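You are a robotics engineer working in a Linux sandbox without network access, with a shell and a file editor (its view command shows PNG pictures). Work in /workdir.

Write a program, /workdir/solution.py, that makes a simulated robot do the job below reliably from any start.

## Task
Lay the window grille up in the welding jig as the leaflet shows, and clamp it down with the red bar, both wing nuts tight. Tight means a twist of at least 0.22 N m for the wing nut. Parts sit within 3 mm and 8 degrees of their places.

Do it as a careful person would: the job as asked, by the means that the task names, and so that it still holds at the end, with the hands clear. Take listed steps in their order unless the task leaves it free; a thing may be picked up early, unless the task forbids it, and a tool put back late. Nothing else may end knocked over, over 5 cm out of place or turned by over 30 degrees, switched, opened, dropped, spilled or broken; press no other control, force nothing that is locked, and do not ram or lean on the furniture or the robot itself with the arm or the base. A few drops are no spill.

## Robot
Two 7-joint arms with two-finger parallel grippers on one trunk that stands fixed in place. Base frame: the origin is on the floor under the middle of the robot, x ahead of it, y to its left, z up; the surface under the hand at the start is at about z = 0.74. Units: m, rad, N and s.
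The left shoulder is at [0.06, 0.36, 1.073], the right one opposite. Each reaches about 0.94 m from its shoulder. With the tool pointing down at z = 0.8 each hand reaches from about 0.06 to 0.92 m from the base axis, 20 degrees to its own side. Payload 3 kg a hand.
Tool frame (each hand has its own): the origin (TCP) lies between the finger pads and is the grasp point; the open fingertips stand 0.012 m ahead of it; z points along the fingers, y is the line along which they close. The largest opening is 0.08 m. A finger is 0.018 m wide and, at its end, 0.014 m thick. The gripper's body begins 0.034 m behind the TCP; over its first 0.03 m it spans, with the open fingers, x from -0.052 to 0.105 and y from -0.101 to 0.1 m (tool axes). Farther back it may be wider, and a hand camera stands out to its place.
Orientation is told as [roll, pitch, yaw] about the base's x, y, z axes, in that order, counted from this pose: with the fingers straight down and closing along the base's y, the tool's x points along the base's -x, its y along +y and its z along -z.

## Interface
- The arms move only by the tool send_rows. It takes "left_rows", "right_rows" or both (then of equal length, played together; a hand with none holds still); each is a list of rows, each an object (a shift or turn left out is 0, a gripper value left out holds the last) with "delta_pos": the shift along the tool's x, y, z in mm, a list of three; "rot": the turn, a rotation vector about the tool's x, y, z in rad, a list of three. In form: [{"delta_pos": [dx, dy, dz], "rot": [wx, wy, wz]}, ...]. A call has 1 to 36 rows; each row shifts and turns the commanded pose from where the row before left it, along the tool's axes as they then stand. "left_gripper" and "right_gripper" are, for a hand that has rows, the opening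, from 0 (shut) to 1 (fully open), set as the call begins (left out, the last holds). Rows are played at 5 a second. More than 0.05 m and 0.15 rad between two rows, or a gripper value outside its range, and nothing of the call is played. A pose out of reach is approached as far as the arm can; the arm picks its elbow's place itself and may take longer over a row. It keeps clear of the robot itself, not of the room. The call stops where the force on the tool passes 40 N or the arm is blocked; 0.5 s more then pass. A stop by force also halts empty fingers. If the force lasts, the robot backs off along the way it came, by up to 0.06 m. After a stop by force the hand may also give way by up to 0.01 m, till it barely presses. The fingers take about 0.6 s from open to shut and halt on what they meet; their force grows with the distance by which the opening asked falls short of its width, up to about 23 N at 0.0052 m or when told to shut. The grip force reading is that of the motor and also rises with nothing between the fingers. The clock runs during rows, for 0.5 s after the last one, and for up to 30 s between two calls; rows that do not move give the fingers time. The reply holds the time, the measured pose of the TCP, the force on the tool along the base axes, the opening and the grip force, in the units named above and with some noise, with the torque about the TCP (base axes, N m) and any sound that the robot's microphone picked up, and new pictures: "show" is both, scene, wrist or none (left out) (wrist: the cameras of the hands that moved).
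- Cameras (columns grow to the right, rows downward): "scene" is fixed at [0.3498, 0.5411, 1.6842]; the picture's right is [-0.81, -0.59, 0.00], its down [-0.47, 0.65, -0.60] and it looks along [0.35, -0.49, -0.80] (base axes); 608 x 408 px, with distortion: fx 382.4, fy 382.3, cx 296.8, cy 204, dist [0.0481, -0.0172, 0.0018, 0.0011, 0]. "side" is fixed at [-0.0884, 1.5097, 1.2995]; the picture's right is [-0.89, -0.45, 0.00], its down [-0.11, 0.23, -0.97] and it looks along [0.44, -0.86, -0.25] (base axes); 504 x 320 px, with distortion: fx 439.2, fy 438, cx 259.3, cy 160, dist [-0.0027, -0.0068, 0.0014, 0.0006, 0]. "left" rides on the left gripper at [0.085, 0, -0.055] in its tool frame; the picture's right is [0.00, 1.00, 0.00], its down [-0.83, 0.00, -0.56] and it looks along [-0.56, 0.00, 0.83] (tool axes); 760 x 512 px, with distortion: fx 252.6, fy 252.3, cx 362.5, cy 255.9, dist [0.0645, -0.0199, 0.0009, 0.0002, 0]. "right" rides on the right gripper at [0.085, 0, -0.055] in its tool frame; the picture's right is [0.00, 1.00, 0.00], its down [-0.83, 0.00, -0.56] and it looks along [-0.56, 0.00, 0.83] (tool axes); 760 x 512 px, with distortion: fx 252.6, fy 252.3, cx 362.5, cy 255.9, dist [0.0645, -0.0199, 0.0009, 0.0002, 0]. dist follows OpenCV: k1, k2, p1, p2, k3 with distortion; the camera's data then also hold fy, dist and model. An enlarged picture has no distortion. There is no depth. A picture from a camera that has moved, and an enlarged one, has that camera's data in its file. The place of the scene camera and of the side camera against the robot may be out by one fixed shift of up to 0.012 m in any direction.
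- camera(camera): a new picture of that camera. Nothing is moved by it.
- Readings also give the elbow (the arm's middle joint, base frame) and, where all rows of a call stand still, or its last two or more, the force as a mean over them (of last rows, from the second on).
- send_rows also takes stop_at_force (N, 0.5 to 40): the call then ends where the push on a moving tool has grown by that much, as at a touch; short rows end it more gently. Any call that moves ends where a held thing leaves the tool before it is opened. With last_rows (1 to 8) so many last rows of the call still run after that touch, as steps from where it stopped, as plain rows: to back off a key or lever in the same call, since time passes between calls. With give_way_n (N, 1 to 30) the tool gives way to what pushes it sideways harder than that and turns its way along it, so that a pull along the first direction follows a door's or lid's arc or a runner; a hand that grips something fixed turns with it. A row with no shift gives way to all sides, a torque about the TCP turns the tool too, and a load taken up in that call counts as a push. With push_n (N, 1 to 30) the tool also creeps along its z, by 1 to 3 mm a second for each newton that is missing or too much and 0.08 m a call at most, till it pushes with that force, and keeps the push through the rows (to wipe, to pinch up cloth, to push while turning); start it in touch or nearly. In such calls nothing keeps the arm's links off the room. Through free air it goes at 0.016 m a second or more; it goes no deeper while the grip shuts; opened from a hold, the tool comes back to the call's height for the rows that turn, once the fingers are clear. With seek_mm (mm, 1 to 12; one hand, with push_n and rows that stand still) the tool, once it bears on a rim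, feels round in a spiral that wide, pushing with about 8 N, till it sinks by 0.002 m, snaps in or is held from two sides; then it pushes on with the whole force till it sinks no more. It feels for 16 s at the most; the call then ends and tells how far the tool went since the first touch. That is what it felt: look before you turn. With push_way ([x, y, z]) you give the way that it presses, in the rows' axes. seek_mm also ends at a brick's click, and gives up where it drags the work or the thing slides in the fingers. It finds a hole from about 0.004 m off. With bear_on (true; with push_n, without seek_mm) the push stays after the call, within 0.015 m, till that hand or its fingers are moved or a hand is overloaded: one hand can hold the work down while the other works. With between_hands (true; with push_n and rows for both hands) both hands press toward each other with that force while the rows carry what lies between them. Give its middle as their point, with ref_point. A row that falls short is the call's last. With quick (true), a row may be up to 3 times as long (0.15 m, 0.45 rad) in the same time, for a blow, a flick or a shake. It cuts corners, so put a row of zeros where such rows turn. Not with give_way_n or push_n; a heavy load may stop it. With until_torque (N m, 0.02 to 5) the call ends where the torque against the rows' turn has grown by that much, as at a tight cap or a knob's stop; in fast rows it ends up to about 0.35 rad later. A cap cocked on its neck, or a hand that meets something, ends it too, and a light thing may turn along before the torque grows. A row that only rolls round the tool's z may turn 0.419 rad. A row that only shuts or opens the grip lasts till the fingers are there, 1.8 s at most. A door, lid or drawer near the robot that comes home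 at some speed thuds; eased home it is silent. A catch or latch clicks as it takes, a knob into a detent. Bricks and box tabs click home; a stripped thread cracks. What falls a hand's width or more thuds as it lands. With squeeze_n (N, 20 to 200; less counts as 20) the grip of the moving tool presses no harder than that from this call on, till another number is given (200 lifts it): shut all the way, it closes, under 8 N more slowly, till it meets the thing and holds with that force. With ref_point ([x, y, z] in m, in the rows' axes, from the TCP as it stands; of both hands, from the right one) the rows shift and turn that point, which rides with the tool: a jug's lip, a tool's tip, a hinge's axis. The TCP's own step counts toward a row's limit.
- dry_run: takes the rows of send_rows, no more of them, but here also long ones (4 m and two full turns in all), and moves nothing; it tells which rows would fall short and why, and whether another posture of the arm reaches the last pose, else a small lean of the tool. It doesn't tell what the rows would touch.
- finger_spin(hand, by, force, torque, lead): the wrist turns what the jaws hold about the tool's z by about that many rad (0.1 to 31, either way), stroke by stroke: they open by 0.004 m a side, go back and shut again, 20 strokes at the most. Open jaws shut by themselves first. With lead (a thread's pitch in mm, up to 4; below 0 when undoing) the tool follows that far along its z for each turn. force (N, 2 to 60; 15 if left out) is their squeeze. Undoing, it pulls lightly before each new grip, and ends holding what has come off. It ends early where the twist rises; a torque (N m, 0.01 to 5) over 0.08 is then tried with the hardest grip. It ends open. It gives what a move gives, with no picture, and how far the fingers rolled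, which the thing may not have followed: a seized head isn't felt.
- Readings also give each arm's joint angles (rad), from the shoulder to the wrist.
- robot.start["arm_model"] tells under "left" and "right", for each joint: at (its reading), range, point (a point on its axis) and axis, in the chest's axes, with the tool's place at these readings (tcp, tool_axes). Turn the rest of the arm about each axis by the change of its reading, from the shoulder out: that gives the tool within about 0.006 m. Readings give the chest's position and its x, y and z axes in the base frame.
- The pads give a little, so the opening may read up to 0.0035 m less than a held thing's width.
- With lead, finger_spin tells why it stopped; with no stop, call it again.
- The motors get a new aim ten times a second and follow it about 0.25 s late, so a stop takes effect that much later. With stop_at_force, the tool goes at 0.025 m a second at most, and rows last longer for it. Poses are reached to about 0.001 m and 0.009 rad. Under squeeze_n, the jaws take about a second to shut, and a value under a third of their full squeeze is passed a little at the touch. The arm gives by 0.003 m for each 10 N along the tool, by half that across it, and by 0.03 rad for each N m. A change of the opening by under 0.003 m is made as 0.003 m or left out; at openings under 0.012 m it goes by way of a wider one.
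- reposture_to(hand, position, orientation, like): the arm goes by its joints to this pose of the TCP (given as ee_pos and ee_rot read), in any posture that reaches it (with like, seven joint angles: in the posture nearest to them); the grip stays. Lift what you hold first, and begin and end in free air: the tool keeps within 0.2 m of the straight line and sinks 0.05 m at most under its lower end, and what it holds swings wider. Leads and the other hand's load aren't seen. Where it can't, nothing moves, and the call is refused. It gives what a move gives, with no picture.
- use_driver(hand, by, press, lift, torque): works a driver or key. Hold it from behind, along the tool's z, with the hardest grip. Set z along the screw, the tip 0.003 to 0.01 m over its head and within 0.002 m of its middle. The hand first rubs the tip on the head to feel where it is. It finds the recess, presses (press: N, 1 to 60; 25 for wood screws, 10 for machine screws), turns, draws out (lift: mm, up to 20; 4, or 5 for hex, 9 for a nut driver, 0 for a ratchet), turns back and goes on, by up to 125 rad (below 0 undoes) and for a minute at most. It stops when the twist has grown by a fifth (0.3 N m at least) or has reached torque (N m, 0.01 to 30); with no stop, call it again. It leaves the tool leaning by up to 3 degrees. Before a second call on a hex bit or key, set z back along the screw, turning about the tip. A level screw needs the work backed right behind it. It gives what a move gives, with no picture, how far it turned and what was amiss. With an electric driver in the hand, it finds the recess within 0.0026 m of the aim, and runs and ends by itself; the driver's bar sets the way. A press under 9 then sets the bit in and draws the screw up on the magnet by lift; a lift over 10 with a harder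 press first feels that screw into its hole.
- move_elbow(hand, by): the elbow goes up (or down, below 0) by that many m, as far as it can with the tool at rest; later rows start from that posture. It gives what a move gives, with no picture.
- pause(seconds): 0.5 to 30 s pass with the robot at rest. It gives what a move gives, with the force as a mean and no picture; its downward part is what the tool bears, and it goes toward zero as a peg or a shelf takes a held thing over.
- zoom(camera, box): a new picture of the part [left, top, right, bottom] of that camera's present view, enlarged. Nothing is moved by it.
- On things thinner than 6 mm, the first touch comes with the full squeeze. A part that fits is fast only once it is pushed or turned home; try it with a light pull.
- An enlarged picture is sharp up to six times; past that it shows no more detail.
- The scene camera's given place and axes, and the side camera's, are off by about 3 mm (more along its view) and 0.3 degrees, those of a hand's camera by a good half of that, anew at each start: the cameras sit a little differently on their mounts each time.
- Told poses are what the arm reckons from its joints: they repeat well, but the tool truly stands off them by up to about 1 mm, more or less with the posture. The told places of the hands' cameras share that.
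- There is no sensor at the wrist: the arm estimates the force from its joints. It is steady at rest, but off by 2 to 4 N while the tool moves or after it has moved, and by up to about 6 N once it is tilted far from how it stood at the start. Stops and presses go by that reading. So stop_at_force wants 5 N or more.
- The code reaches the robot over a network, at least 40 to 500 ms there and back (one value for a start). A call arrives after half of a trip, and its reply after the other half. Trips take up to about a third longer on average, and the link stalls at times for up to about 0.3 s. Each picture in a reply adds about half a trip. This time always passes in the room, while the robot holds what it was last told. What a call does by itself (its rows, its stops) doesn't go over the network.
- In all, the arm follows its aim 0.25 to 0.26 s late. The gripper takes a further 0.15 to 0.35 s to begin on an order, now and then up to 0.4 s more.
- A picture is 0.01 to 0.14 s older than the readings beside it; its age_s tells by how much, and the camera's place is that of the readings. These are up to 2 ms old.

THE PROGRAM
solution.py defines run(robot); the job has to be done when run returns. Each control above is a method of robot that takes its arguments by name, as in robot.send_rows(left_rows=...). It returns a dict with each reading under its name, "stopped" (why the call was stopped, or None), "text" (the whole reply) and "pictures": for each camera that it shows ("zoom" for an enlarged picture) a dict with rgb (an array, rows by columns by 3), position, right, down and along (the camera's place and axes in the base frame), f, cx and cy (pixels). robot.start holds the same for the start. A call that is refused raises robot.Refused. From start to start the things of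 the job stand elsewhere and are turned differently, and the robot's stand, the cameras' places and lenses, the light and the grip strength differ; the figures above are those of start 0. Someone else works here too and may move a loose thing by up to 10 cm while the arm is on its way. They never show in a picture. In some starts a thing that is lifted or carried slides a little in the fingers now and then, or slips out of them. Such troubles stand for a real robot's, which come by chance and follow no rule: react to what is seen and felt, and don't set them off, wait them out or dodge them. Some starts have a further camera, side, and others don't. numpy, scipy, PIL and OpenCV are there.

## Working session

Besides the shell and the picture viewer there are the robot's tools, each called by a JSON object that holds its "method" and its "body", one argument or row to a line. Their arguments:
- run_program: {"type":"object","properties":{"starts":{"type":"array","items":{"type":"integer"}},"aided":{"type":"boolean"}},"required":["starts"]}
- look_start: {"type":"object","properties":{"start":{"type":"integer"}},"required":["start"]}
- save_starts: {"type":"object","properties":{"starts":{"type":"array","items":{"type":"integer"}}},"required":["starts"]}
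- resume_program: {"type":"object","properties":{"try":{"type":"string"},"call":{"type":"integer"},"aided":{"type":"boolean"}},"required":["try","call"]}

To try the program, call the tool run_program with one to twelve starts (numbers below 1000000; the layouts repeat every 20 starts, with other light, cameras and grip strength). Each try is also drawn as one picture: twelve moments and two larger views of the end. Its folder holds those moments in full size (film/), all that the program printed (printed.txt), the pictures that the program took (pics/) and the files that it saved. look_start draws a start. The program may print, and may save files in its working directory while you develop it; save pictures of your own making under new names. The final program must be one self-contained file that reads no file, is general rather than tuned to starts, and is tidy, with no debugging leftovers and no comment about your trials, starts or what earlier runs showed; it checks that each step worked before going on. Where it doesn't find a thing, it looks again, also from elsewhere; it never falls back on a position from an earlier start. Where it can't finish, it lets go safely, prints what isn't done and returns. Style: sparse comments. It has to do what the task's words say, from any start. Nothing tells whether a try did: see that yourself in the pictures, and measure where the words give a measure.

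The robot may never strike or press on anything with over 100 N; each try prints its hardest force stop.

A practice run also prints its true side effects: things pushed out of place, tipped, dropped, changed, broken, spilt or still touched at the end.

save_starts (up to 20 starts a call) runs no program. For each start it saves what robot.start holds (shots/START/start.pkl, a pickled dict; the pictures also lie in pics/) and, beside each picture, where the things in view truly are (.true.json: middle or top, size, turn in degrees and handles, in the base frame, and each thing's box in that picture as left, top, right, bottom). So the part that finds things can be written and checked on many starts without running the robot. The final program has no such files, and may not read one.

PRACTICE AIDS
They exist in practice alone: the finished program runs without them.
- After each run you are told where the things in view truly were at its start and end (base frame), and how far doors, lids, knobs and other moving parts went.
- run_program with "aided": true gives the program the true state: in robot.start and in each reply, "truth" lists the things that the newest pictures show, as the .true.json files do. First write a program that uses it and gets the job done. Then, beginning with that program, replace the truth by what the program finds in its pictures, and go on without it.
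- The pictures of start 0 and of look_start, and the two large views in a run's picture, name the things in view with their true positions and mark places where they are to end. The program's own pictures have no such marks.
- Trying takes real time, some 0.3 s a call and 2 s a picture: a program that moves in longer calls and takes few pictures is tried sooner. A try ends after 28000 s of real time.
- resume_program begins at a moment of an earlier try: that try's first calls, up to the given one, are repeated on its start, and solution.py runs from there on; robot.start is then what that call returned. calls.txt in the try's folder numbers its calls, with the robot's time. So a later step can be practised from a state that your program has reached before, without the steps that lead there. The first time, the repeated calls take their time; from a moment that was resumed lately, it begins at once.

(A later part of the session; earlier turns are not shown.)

```bash
cd /workdir; sed -n 520,620p src/50_job.py
```

```text
                self.loose.remove(part)
                self.confirm(self.nearer(part.at), shape, place)
                return True
        plan = self.direct(parts, place, 1.2 if patient else 6)
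        if not plan:
            self.fetch(parts, place)
            return False
        self.pick(plan)
        entered = self.lay(plan)
        if shape in (CLAMP, NUT) and not entered:
            raise Mishap(f'the {shape.name} did not go over the stud')
        if shape is NUT:
            self.placed.append(self.run_down(plan.arm, place))
            return True
        self.release(plan.arm, release_opening(plan.grip))
        self.confirm(plan.arm, shape, place)
        return True

    def fill(self, shape, place):
        spot, regrips, self.failures, self.headroom = None, 0, [], HEADROOM
        for tries in range(24):
            try:
                for arm in self.arms:
                    spot = self.unload(arm) if arm.load else spot
                if spot is not None:
                    self.look_for(shape, spot, 0.22 + shape.radius, (0, 0, 0.6, -0.6)[tries % 4])
                    spot = None
                if tries % 8 == 7:
                    self.survey()
                if self.attempt(shape, place, regrips < 2):
                    return
                regrips += 1
            except Mishap as mishap:
                print(f'{mishap}; trying again')
                spot = mishap.spot
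        raise Unfinished(f'a {shape.name} would not go into its place')

    def places(self):
        return [(shape, self.jig @ flat(x * MM, y * MM, z * MM, yaw * DEG))
                for shape, places in LEAFLET for x, y, z, yaw in places]

    def open_places(self):
        return [(shape, place) for shape, place in self.places()
                if not any(p.shape is shape and norm(p.at - place[:3, 3]) < 0.015 for p in self.placed)]

    def survey(self):
        for x, y, distance in self.SURVEY:
            self.observe(apply(self.jig, (x, y, 0)), distance)

    @staticmethod
    def persist(step, *arguments):
        for _ in range(3):
            try:
                return step(*arguments)
            except Mishap as mishap:
                print(f'{mishap}; trying again')
        return step(*arguments)

    def assemble(self):
        reviews = 0
        while self.open_places():
            if self.open_places()[0][0] is CLAMP and reviews < 4:
                self.persist(self.review)
                reviews += 1
            self.fill(*self.open_places()[0])
        first, second = (place for shape, place in self.places() if shape is NUT)
        for place in (second, first, second):
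            self.persist(self.tighten, place)

    def left_to_do(self):
        missing = [f'{self.wanted(shape)} x {shape.name}' for shape, _ in LEAFLET if self.wanted(shape)]
        return ', '.join(missing + ['tightening the wing nuts'])

    def clear_hands(self):
        for arm in sorted(self.arms, key=lambda arm: not arm.load):
            if arm.load:
                self.unload(arm)
            if self.jig is not None:
                self.park(arm)


def run(robot):
    job = Job(robot)
    try:
        job.persist(job.find_jig)
        job.persist(job.survey)
        job.assemble()
        print('The grille is laid up and clamped, and both wing nuts are tight.')
    except (Unfinished, Mishap, robot.Refused) as trouble:
        print(f'Not finished: {trouble}. Not done: {job.left_to_do()}.')
    try:
        job.persist(job.clear_hands)
    except (Mishap, robot.Refused) as trouble:
        print(f'The hands are not clear: {trouble}.')
```

```bash
cd /workdir; sed -n 150,480p src/25_detect.py
```

```text
@functools.cache
def toppled(shape):
    """The turns in which a squat part can rest other than on its face."""
    if shape not in (DIAMOND, SPEAR, NUT):
        return []
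    hull = ConvexHull(shape.corners)
    heights = -(hull.equations[:, :3] @ shape.body.mean(0) + hull.equations[:, 3])
    downs = [-UP]
    for i in np.argsort(heights):
        down = hull.equations[i, :3]
        foot = shape.body.mean(0) + down * heights[i]
        if (hull.equations @ np.r_[foot, 1]).max() < 0.1 * MM and all(
                other @ S[:3, :3] @ down < 0.94 for other in downs for S in shape.symmetries):
            downs.append(down)
    return [pose(turn=lean_onto(down, -UP)) for down in downs[1:]]


def leans(shape, spot, jig):
    """The ways in which a part at this spot may lean."""
    q = apply(inv(jig), spot)
    ways = [s * np.eye(3)[i] for i in (0, 1) for s, edge in zip((-1, 1), BOARD[:, i])
            if -12 * MM < s * (q[i] - edge) and outside(BOARD, q) < shape.radius + 5 * MM]
    if len(ways) == 2:
        ways.append(unit(ways[0] + ways[1]))
    angles = (15, 28, 40) if shape.radius < 0.028 else (15,) if shape.radius < 0.06 else ()
    return [np.eye(4)] + [pose(turn=np.cross(UP, jig[:3, :3] @ way) * a * DEG) for way in ways for a in angles]


def match(shape, view, colour, edges, box, jig, rests):
    """The resting poses in which the shape best matches the picture, its middle within the box of pixels."""
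    x, y, w, h = box
    middle = np.array([x + w // 2, y + h // 2])
    spot = view.on_level(middle, jig[2, 3])
    scale = view.scale(spot)
    if max(w, h) > 0.18 * view.focal[0]:
        halves = ([(x, y, w // 2, h), (x + w // 2, y, w - w // 2, h)] if w > h else
                  [(x, y, w, h // 2), (x, y + h // 2, w, h - h // 2)])
        return [found for half in halves for found in match(shape, view, colour, edges, half, jig, rests)]
    poses = []
    for rest in rests:
        upright = rest[2, 2] > 0.99
        period = 2 * np.pi / (sum(S[2, 2] > 0.99 for S in shape.symmetries) if upright else 1)
        spins = np.array([flat(0, 0, 0, yaw) for yaw in np.arange(0, period, 2.2 * MM / shape.radius)])
        poses += [pose(spot) @ lean @ spins @ rest for lean in (leans(shape, spot, jig) if upright else [np.eye(4)])]
    poses = np.concatenate(poses)
    q = apply_each(inv(jig) @ poses, shape.points[::3])
    poses[:, :3, 3] = view.on_level(middle, spot[2] + (ground(q) - q[..., 2]).max(1, keepdims=True))

    def cells(pixels):
        return np.round(pixels).astype(int) @ [1, view.size[0]]

    def mean_of(image, middles, offsets, which):
        return sum(image.take(middles + column[which], mode='clip') for column in offsets.T) / offsets.shape[1]

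    stride = max(round(1.6 * MM * scale), 1)
    places = lattice(np.arange(x, x + w, stride), np.arange(y, y + h, stride))
    at, body = cells(places), cells(view.project(apply_each(poses, shape.sparse[:40])) - middle)
    i, j = np.nonzero(mean_of(colour, at[:, None], body[:, :6], ...) > 0.7 * ENOUGH_COLOUR[shape.colour])
    tint = mean_of(colour, at[i], body, j) / ENOUGH_COLOUR[shape.colour]
    i, j, tint = i[tint > 0.8], j[tint > 0.8], tint[tint > 0.8]
    if not len(i):
        return []
    used, j = np.unique(j, return_inverse=True)
    poses = poses[used]
    pixels, layer = edge_pixels(shape, poses, view, np.array([marks_for(shape, T, view, 70) for T in poses]))
    outline = cells(pixels - middle) + layer * colour.size
    scores = mean_of(edges, at[i], outline, j) * np.minimum(tint, 1.1)
    found = []
    while len(found) < 3 and scores.max() > 0.35:
        k = scores.argmax()
        T = poses[j[k]].copy()
        T[:3, 3] = view.on_level(places[i[k]], T[2, 3])
        found.append((scores[k], T))
        apart = np.abs(poses[:, :3, :3] - T[:3, :3]).max((1, 2)) * shape.radius
        scores[(norm(places[i] - places[i[k]]) < 0.25 * shape.radius * scale) & (apart[j] < 5 * MM)] = 0
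    return found


def nudges(*ranges):
    """Steps along and about x, y and z; each range is a pair of limit and count."""
    steps = lattice(*(np.linspace(-limit, limit, count) for limit, count in ranges))
    poses = np.tile(np.eye(4), (len(steps), 1, 1))
    poses[:, :3, :3], poses[:, :3, 3] = Rotation.from_rotvec(steps[:, 3:]).as_matrix(), steps[:, :3]
    return poses


def about(T, steps):
    return pose(T[:3, 3]) @ steps @ pose(-T[:3, 3]) @ T


def edge_scores(shape, poses, view, edges):
    """How well the part's edges match the picture in each of these poses, with a liking for the middle one."""
    middle = poses[len(poses) // 2]
    pixels, layer = edge_pixels(shape, poses, view, marks_for(shape, middle, view, 160))
    inside = view.shows(pixels)
    cell = np.where(inside[..., None], pixels + 0.5, 0).astype(int)
    scores = np.where(inside, edges[layer, cell[..., 1], cell[..., 0]], 0.3).mean(1)
    return scores - 0.5 * norm(poses[:, :3, 3] - middle[:3, 3])


def best_of(shape, poses, view, edges):
    return poses[edge_scores(shape, poses, view, edges).argmax()]


def slid(shape, T, view, edges):
    """A bar shifted along its length to where its ends match."""
    return best_of(shape, T @ nudges((20 * MM, 67), *[(0, 1)] * 5), view, edges) if shape in BARS else T


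def track(shape, poses, view, sigma):
    """Fits a part from the best of these poses."""
    edges = edge_maps(view, round(0.6 * MM * view.scale(poses[len(poses) // 2, :3, 3])))
    return fit(shape, slid(shape, best_of(shape, poses, view, edges), view, edges), [view], sigma, (1.5, 0.8, 0.5))


def find_again(part, view):
    """Fits a loose part in a close view. If it fits badly, it may lean otherwise or lie higher than it seemed."""
    shape, level = part.shape, tilt_of(part.pose) < DEG
    spin = (2 * MM / shape.radius, 5)
    steps = nudges((5 * MM, 11), (5 * MM, 11), (0, 1) if level else (2 * MM, 3), (0, 1), (0, 1), spin)
    seen = track(shape, about(part.pose, steps), view, (3, 3, 0.5, 0.02, 0.02, 5) if level else (3, 3, 1, 4, 4, 5))
    if level and seen.score > (0.72 if shape in BARS else 0.85):
        return seen
    ray = unit(part.view.eye - part.at)
    axes = flat(0, 0, 0, yaw_of(part.pose))[:3, :2].T * [[24 * DEG], [min(24 * DEG, 12 * MM / shape.radius)]]
    steps = nudges((3 * MM, 5), (3 * MM, 5), (0, 1), (0, 1), (0, 1), (spin[0], 3))
    steps = np.concatenate([pose(ray * up * MM) @ steps for up in range(-4, 15, 3)])
    wide = max((track(shape, about(moved(part.pose, turn=tilt @ axes), steps), view, (3, 3, 2, 6, 6, 6))
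                for tilt in lattice(*[np.linspace(-1, 1, 5)] * 2)), key=lambda result: result.score)
    if wide.score > max(seen.score + 0.06, 0.76):
        seen = wide
    elif level:
        return seen
    both = fit(shape, seen.pose, [view, part.view], (5, 5, 5, 6, 6, 6))
    return fit(shape, both.pose, [view], (3, 3, 0.3, 1, 1, 3), (1.2, 0.7)) if both.score > 0.65 else seen


def with_end_found(shape, T, view):
    """The bar shifted so that its nearer end lies on the first sharp edge across its top, or None."""
    side, xs = np.sign(apply(inv(T), view.eye)[0]), np.arange(-14, 14, 0.1) * MM
    points = lattice(side * (shape.high[0] + xs), np.linspace(-4, 4, 17) * MM, [shape.high[2]])
    pixels = view.project(apply(T, points)).reshape(len(xs), -1, 2)
    profile = sample(view.log, pixels)
    step = norm(np.median(profile[6:] - profile[:-6], axis=1)) * view.shows(pixels[6:]).all(1)
    if step.max() < 0.06:
        return None
    first = (step > 0.06).argmax()
    return T @ pose((side * xs[3 + first + step[first:first + 7].argmax()], 0, 0))


def fit_resting(shape, T, view, jig, others=()):
    """Fits a part that lies somewhere; on clear, even ground it is taken to lie flat."""
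    free = fit(shape, T, [view], (5, 5, 2, 6, 6, 10))
    up = max((free.pose[:3, :3] @ S[:3, :3] @ rest[2, :3] for S in shape.symmetries
              for rest in [np.eye(4)] + toppled(shape)), key=lambda z: z[2])
    level = min(heights_on_ray(shape, moved(free.pose, turn=lean_onto(up, UP)), view, jig), key=lambda U: U[2, 3])
    level = fit(shape, level, [view], (5, 5, 0.4, 0.02, 0.02, 10))
    q, own = apply(inv(jig) @ level.pose, shape.points), apply(level.pose, shape.body)
    borne = q[:, 2].min() < ground(q.mean(0), 2 * MM) + 3 * MM
    clear = outside(PLATE, q).min() > 0 and all(p.distance(own).min() > 0 for p in others)
    return level if level.score > free.score - (0.25 if borne and clear else 0.04 if borne else 0) else free


def fit_seated(shape, place, views):
    """Fits a part at its place and tells how far off it is: infinitely far if it is not down."""
    def best(poses, sigma):
        guesses = [track(shape, poses, view, sigma).pose for view in views]
        return max((fit(shape, T, views, sigma, (1.2, 0.7)) for T in guesses), key=lambda result: result.score)

    steps = nudges((3.5 * MM, 11), (3.5 * MM, 11), (0, 1), (0, 1), (0, 1), (MM / shape.radius, 3))
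    seated = best(about(place, steps), (1, 1, 0.05, 0.02, 0.02, 2))
    lean = (np.arctan2(7 * MM, shape.high[i]) for i in (1, 0))
    poses = place @ nudges((1.5 * MM, 3), (1.5 * MM, 3), (12 * MM, 17), *[(a, 9) for a in lean], (0, 1))
    heights = apply_each(inv(place) @ poses, shape.corners)[..., 2] - shape.corners[:, 2]
    proud = best(poses[(heights.min(1) > -MM) & (heights.max(1) > 4 * MM) & (heights.max(1) < 15 * MM)],
                 (1, 1, 0.1, 1, 1, 2))
    if proud.score > seated.score and gap(shape, proud.pose, place)[1] > 2.5 * MM:
        return proud, np.inf
    return seated, norm((seated.pose - place)[:3, 3]) if shape is RING else gap(shape, seated.pose, place)[0]


def ripple(T, view):
    """How strongly the brightness comes and goes along the middle of a bar."""
    pixels = view.project(apply(T, lattice(np.arange(-45, 45) * MM, [0], [0])))
    light = sample(view.log, pixels[None])[0].mean(1)
    shown = view.shows(pixels)
    swings = np.abs(light[6:-6] - (light[:-12] + light[12:]) / 2)[shown[6:-6] & shown[:-12] & shown[12:]]
    return np.median(swings) if len(swings) else 0.0


def has_length(shape, T, view, colour):
    """Whether the colour reaches to both ends of the bar and no farther."""
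    xs = shape.high[0] + np.r_[np.linspace(-20, -2, 10), np.linspace(3, 35, 10)] * MM
    points = np.array([lattice(side * xs, [0], [0]) for side in (1, -1)])
    within, beyond = sample(colour, view.project(apply(T, points))).reshape(2, 2, 10).mean(2).T
    return within.min() > 0.5 and beyond.max() < 0.85


def likeness(shape, T, view, colours):
    """How well the part's colour and texture show where it would lie, from 0 to 1."""
    pixels = view.project(apply(T, shape.sparse))
    shown = view.shows(pixels)
    if shown.mean() < 0.85 or (shape in SQUARE_BARS and (ripple(T, view) > 0.06) != (shape is TWISTED)):
        return 0.0
    if shape in (RAIL, PLAIN) and not has_length(shape, T, view, colours['iron']):
        return 0.0
    return min(sample(colours[shape.colour], pixels[None, shown]).mean() / ENOUGH_COLOUR[shape.colour], 1) ** 2


def patches(view, mask, jig, margin=6 * MM):
    """Boxes of pixels round the patches that are large enough for a part, with their extent."""
    mask = cv2.morphologyEx(mask.astype(np.uint8), cv2.MORPH_OPEN, np.ones((2, 2)))
    mask = cv2.morphologyEx(mask, cv2.MORPH_CLOSE, np.ones((7, 7)))
    for x, y, w, h, area in cv2.connectedComponentsWithStats(mask)[2][1:]:
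        spot = view.on_level((x + w / 2, y + h / 2), jig[2, 3])
        scale = view.scale(spot)
        if 100 * MM ** 2 < area / scale ** 2 < 0.03 and outside(BOARD, apply(inv(jig), spot)) < 0.25:
            grow = int(margin * scale)
            left, top = max(x - grow, 0), max(y - grow, 0)
            right, bottom = np.minimum((x + w + grow, y + h + grow), view.size)
            yield (left, top, right - left, bottom - top), np.hypot(w, h) / scale


def find_parts(view, jig, known=(), placed=(), shapes=SHAPES):
    """The loose parts in a view from above. Known ones are looked for where they were first."""
    colours = colour_maps(view, jig)
    spread = MM * view.scale_on(jig)
    rough, fine, parts, searched = edge_maps(view, 1.3 * spread), edge_maps(view, 0.5 * spread), [], set()

    def judged(shape, T):
        steps = nudges((2 * MM, 7), (2 * MM, 7), (0, 1), (0, 1), (0, 1), (1.6 * MM / shape.radius, 5))
        T = best_of(shape, about(T, steps), view, fine)
        if shape in BARS:
            T = slid(shape, T, view, fine)
        else:
            steps = nudges((1.5 * MM, 3), (1.5 * MM, 3), (0, 1), (10 * DEG, 5), (10 * DEG, 5), (0, 1))
            T = best_of(shape, about(T, steps), view, fine)
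        result = fit_resting(shape, T, view, jig, [*parts, *placed])
        score = result.score * likeness(shape, result.pose, view, colours)
        return Part(shape, face_up(shape, result.pose), score, view)

    def accept(candidates):
        for part in sorted(candidates, key=lambda p: -p.score * p.shape.radius ** 0.4):
            own = apply(part.pose, part.shape.sparse)
            if part.score > 0.6 and all((p.distance(own) < MM).mean() < 0.1 for p in [*parts, *placed]):
                parts.append(part)

    def search(shape, box, upright):
        found = match(shape, view, colours[shape.colour], rough, box, jig, [np.eye(4)] if upright else toppled(shape))
        found.sort(key=lambda pair: -pair[0])
        return [judged(shape, U) for score, T in found[:4] if score > 0.8 * found[0][0]
                for U in heights_on_ray(shape, T, view, jig)]

    accept([judged(p.shape, p.pose) for p in known if view.shows(view.project(p.at))])
    for upright, colour in itertools.product((True, True, False), ('red', 'iron', 'brass', 'steel')):
        taken = view.cover([(p.shape.prisms, p.pose) for p in [*parts, *placed]], round(4 * spread))
        for box, extent in patches(view, (colours[colour] > 0.5) & (taken == 0), jig):
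            if (upright, colour, box) not in searched:
                searched.add((upright, colour, box))
                accept([part for shape in shapes
                        if shape.colour == colour and extent > shape.radius * (0.7 if shape is NUT else 1.3)
                        and (upright or (toppled(shape) and extent < 4 * shape.radius))
                        for part in search(shape, box, upright)])
    return parts


def fallen_guesses(shape, view, jig, others):
    """Where a part may lie on or among the others: where its colour shows and they do not account for it."""
    spread = MM * view.scale_on(jig)
    alike = [(p.shape.prisms, p.pose) for p in others if (p.shape.colour == 'brass') == (shape.colour == 'brass')]
    fresh, colour = view.cover(alike, round(1.5 * spread)) == 0, colour_maps(view, jig)[shape.colour]
    telling = np.where(fresh, colour, np.minimum(colour, 0.75 * ENOUGH_COLOUR[shape.colour]))
    angles = (18, 36) if shape.radius < 0.03 else (14,) if shape.radius < 0.06 else ()
    rests = [np.eye(4)] + [pose(turn=(*axis, 0)) for a in angles for axis in circle(a * DEG, n=6)] + toppled(shape)
    found = [pair for box, _ in patches(view, (colour > 0.5) & fresh, jig, 0.7 * shape.radius) for pair in
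             match(shape, view, telling, edge_maps(view, 1.3 * spread), box, raised(jig, 7 * MM), rests)]
    guesses = []
    for _, T in sorted(found, key=lambda pair: -pair[0]):
        if len(guesses) < 8 and all(norm((T - U)[:3, 3]) > 4 * MM for U in guesses):
            guesses.append(T)
    return guesses


def fit_fallen(shape, T, views, jig, others):
    """Fits a part at any height and lean, from two views."""
    ray, lean = unit(views[0].eye - T[:3, 3]), min(12 * DEG, 12 * MM / shape.radius)
    steps = nudges((1.5 * MM, 3), (1.5 * MM, 3), (0, 1), (12 * DEG, 5), (lean, 5), (1.5 * MM / shape.radius, 3))
    poses = np.concatenate([moved(T, ray * up * MM) @ steps for up in range(-14, 15, 2)])
    edges = [edge_maps(view, 0.7 * MM * view.scale_on(jig)) for view in views]
    T = poses[sum(edge_scores(shape, poses, *pair) for pair in zip(views, edges)).argmax()]
    seen = fit(shape, slid(shape, T, views[0], edges[0]), views, (5, 5, 5, 8, 8, 10))
    own = apply(seen.pose, shape.sparse)
    apart = all((p.distance(own) < 0).mean() < 0.1 for p in others)
    return Part(shape, face_up(shape, seen.pose), seen.score * apart, views[0])


def cloth_in(view, jig):
    """Points on the rag, at the height where it stops giving way."""
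    grid = apply(jig, lattice(np.arange(-0.4, 0.4, 3 * MM), np.arange(-0.75, 0.75, 3 * MM), [TABLE_TOP + 26 * MM]))
    green = cv2.morphologyEx(is_green(view.log).astype(np.uint8), cv2.MORPH_OPEN, np.ones((9, 9), np.uint8))
    return grid[view.shows(view.project(grid), 1 - green)]


def plate_in(views, z, cell):
    """The blue plate as these views show it at height z: its middle, the yaw of its short side and its sides."""
    xs, ys = np.arange(0.25, 1.1, cell), np.arange(-0.7, 0.7, cell)
    grid = lattice(xs, ys, [z]).reshape(len(xs), len(ys), 3)
    blue = 0
    for view in views:
        pixels = view.project(grid)
        blue = blue + (is_blue(sample(view.log, pixels)) & view.shows(pixels)).astype(np.uint8)
    blue = cv2.morphologyEx((blue >= min(len(views), 2)).astype(np.uint8), cv2.MORPH_CLOSE, np.ones((5, 5)))
    blue = cv2.morphologyEx(blue, cv2.MORPH_OPEN, np.ones((5, 5)))
    outlines = cv2.findContours(np.ascontiguousarray(blue.T), cv2.RETR_EXTERNAL, cv2.CHAIN_APPROX_SIMPLE)[0]
    if not outlines:
        return None
    middle, sides, angle = cv2.minAreaRect(max(outlines, key=cv2.contourArea))
    yaw = (angle + (90 if sides[0] > sides[1] else 0)) * DEG
    return np.r_[np.array(middle) * cell + [xs[0], ys[0]], z], yaw, np.sort(sides) * cell


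def fit_jig(view, middle, yaw, sides):
    depth = np.sqrt(np.prod(PLATE[1] - PLATE[0]) / max(np.prod(sides), 1e-4))
    guesses = [flat(*(view.eye + (middle - view.eye) * k), yaw + turn) @ pose(-np.r_[PLATE.mean(0), 0])
               for turn in (0, np.pi) for k in (1, depth)]
    return max((fit(DRAWING, T, [view], (10, 10, 10, 0.01, 0.01, 3), (5, 2.5, 1.2, 0.7)) for T in guesses),
               key=lambda result: result.score)
```

```bash
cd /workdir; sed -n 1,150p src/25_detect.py
```

```text
# ---------------------------------------------------------------- finding things

ENOUGH_COLOUR = {'iron': 0.75, 'red': 0.7, 'brass': 0.55, 'steel': 0.4}


@dataclass(eq=False)
class Part:
    shape: Shape
    pose: np.ndarray
    score: float = 1.0
    view: View = None

    @property
    def at(self):
        return self.pose[:3, 3]

    @property
    def merit(self):
        """A part seen aslant is more easily mistaken."""
        return self.score - 0.6 * (1 - unit(self.view.eye - self.at)[2]) if self.view else 0.0

    def distance(self, points):
        return self.shape.distance(apply(inv(self.pose), points))


def gap(shape, A, B):
    """How far apart the part's corners are in these two poses: sideways and in height."""
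    d = apply(A, shape.corners) - apply(B, shape.corners)
    return norm(d[:, :2]).max(), np.abs(d[:, 2]).max()


def outside(box, q):
    """How far the points lie outside a rectangle of the jig's frame."""
    return np.maximum(box[0] - q[..., :2], q[..., :2] - box[1]).max(-1)


def ground(q, shrink=0.0):
    return np.where(outside(PLATE, q) < -shrink, 0, np.where(outside(BOARD, q) < -shrink, BOARD_TOP, TABLE_TOP))


def set_down(shape, T, jig):
    q = apply(inv(jig) @ T, shape.points)
    return moved(T, UP * (ground(q) - q[:, 2]).max())


def heights_on_ray(shape, T, view, jig):
    """The poses along the line of sight in which the part meets the ground, its edges taken as up to 3 mm off."""
    poses = np.tile(T, (90, 1, 1))
    poses[:, :3, 3] = view.on_level(view.project(T[:3, 3]), T[2, 3] + np.linspace(20, -25, 90)[:, None] * MM)
    q = apply_each(inv(jig) @ poses, shape.points[::2])
    return [poses[k] for k in {(ground(q, shrink) > q[..., 2]).any(1).argmax() for shrink in (0, 3 * MM)}]


def tilt_of(T):
    return np.arccos(np.clip(T[2, 2], -1, 1))


def levelled(T):
    return moved(T, turn=lean_onto(T[:3, 2], UP))


def face_up(shape, T):
    return max((T @ S for S in shape.symmetries), key=lambda U: round(U[2, 2], 6))


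def ramp(values, low, high):
    return np.clip((values - low) / (high - low), 0, 1)


def is_blue(log):
    return (log[..., 2] - log[..., 0] > 0.15) & (log[..., 1] - log[..., 0] > 0.1) & (log[..., 2] - log[..., 1] > -0.02)


def is_green(log):
    return (log[..., 1] - log[..., 0] > 0.2) & (log[..., 1] - log[..., 2] > 0.06)


def colour_maps(view, jig):
    """For each colour of part, how much each pixel looks like it."""
    scale = view.scale_on(jig)

    def square(size):
        return np.ones((int(size * scale) | 1,) * 2, np.uint8)

    def without(extremes, layer, size):
        return cv2.morphologyEx(cv2.GaussianBlur(layer, (0, 0), 2), extremes, square(size))

    red, yellow, light = view.log[..., 0] - view.log[..., 1], view.log[..., 1] - view.log[..., 2], view.log.max(2)
    blue, cloth = is_blue(view.log), cv2.dilate(is_green(view.log).astype(np.uint8), square(3 * MM)) > 0
    free = (view.hidden == 0) & ~cloth & (view.cover([([LEAFLET_AREA], jig)]) == 0)
    v, u = (index[::37] for index in np.nonzero(free & ~blue))
    on_table = outside(BOARD, apply(inv(jig), view.on_level(np.c_[u, v], jig[2, 3] + BOARD_TOP))) > 0
    warm = red + yellow
    wood = max(np.percentile(np.r_[yellow[v, u] + 0.12 * on_table, 0.3], 60), 0.25)
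    table = max(np.percentile(np.r_[warm[v, u] - 0.12 * ~on_table, 0.35], 60), 0.22)
    light = np.where(cloth, np.median(light), light)
    darker = without(cv2.MORPH_CLOSE, light, 0.07) - light
    plain = ramp(red, -0.2, -0.1) * ramp(red, 0.36, 0.24) * ramp(yellow, wood + 0.1, wood - 0.05)
    cooler, on_plate = without(cv2.MORPH_CLOSE, warm, 0.04) - warm, cv2.dilate(blue.astype(np.uint8), square(0.04))
    grey = np.maximum(ramp(cooler, 0.08, 0.2), on_plate)
    grey = grey * plain * ramp(warm - table, -0.04, -0.14) * ramp(warm - table, -0.58, -0.48)
    grey = cv2.morphologyEx(grey.astype(np.float32), cv2.MORPH_OPEN, square(2 * MM))
    around = cv2.medianBlur(view.rgb[::6, ::6].mean(2).astype(np.uint8), int(0.015 * scale) | 1)
    glare = view.log.mean(2) - np.log(cv2.resize(around, tuple(view.size)) + 20.0)
    dull = plain * ramp(-glare, 0.08, 0.16) * ramp(cooler, 0.03, 0.08) * ramp(warm, -0.05, 0.05) * (1 - on_plate)
    maps = {'iron': np.maximum(plain * ramp(darker, 0.25, 0.55), grey),
            'steel': np.maximum(grey, 0.55 * dull) * ramp(darker, 1.0, 0.7) * (view.cover([(POSTS, jig)], 2) == 0),
            'brass': np.maximum(ramp(yellow, wood + 0.08, wood + 0.18),
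                                ramp(glare, 0.1, 0.2) * ramp(light, 5.42, 5.52) * ramp(yellow, 0.0, 0.06)),
            'red': ramp(red - without(cv2.MORPH_OPEN, red, 0.05), 0.04, 0.09) * ramp(red - yellow, 0.06, 0.15)}
    return {colour: (m * free).astype(np.float32) for colour, m in maps.items()}


@functools.lru_cache(3)
def edge_maps(view, spread):
    """For eight directions, whether an edge runs across it within so many pixels."""
    maps = []
    for angle in np.arange(8) * np.pi / 8:
        c, s = np.float32(np.cos(angle)), np.float32(np.sin(angle))
        edge = norm(view.slope[0] * c + view.slope[1] * s) - 1.5 * norm(view.slope[1] * c - view.slope[0] * s)
        across = np.zeros((3, 3), np.uint8)
        for k in (-1, 0, 1):
            across[1 + round(k * s), 1 + round(k * c)] = 1
        edge = ramp(edge, 0.008, 0.04) * (edge >= cv2.dilate(edge, across))
        edge = cv2.dilate(edge, np.ones((2 * max(round(spread), 1) + 1,) * 2, np.uint8))
        maps.append(cv2.GaussianBlur(edge, (0, 0), max(spread / 2, 0.6)))
    return np.array(maps)


def edge_pixels(shape, poses, view, chosen):
    """Where these marks fall in the picture, and the direction across each."""
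    points = shape.points[chosen]
    a, b = (view.project(apply_each(poses, p)) for p in (points, points + shape.tangents[chosen] * MM))
    return a, np.round(np.arctan2((b - a)[..., 1], (b - a)[..., 0]) / (np.pi / 8) + 4).astype(int) % 8


@functools.cache
def few_marks(shape, eye, count):
    seen = np.flatnonzero(shape.seen_from(np.array(eye)))
    return seen[np.linspace(0, len(seen) - 1, count).astype(int)]


def marks_for(shape, T, view, count):
    eye = (view.eye - T[:3, 3]) @ T[:3, :3]
    cell = 0.04 if norm(eye) > 0.2 else 0.02
    return few_marks(shape, tuple(np.round(eye / cell) * cell), count)
```

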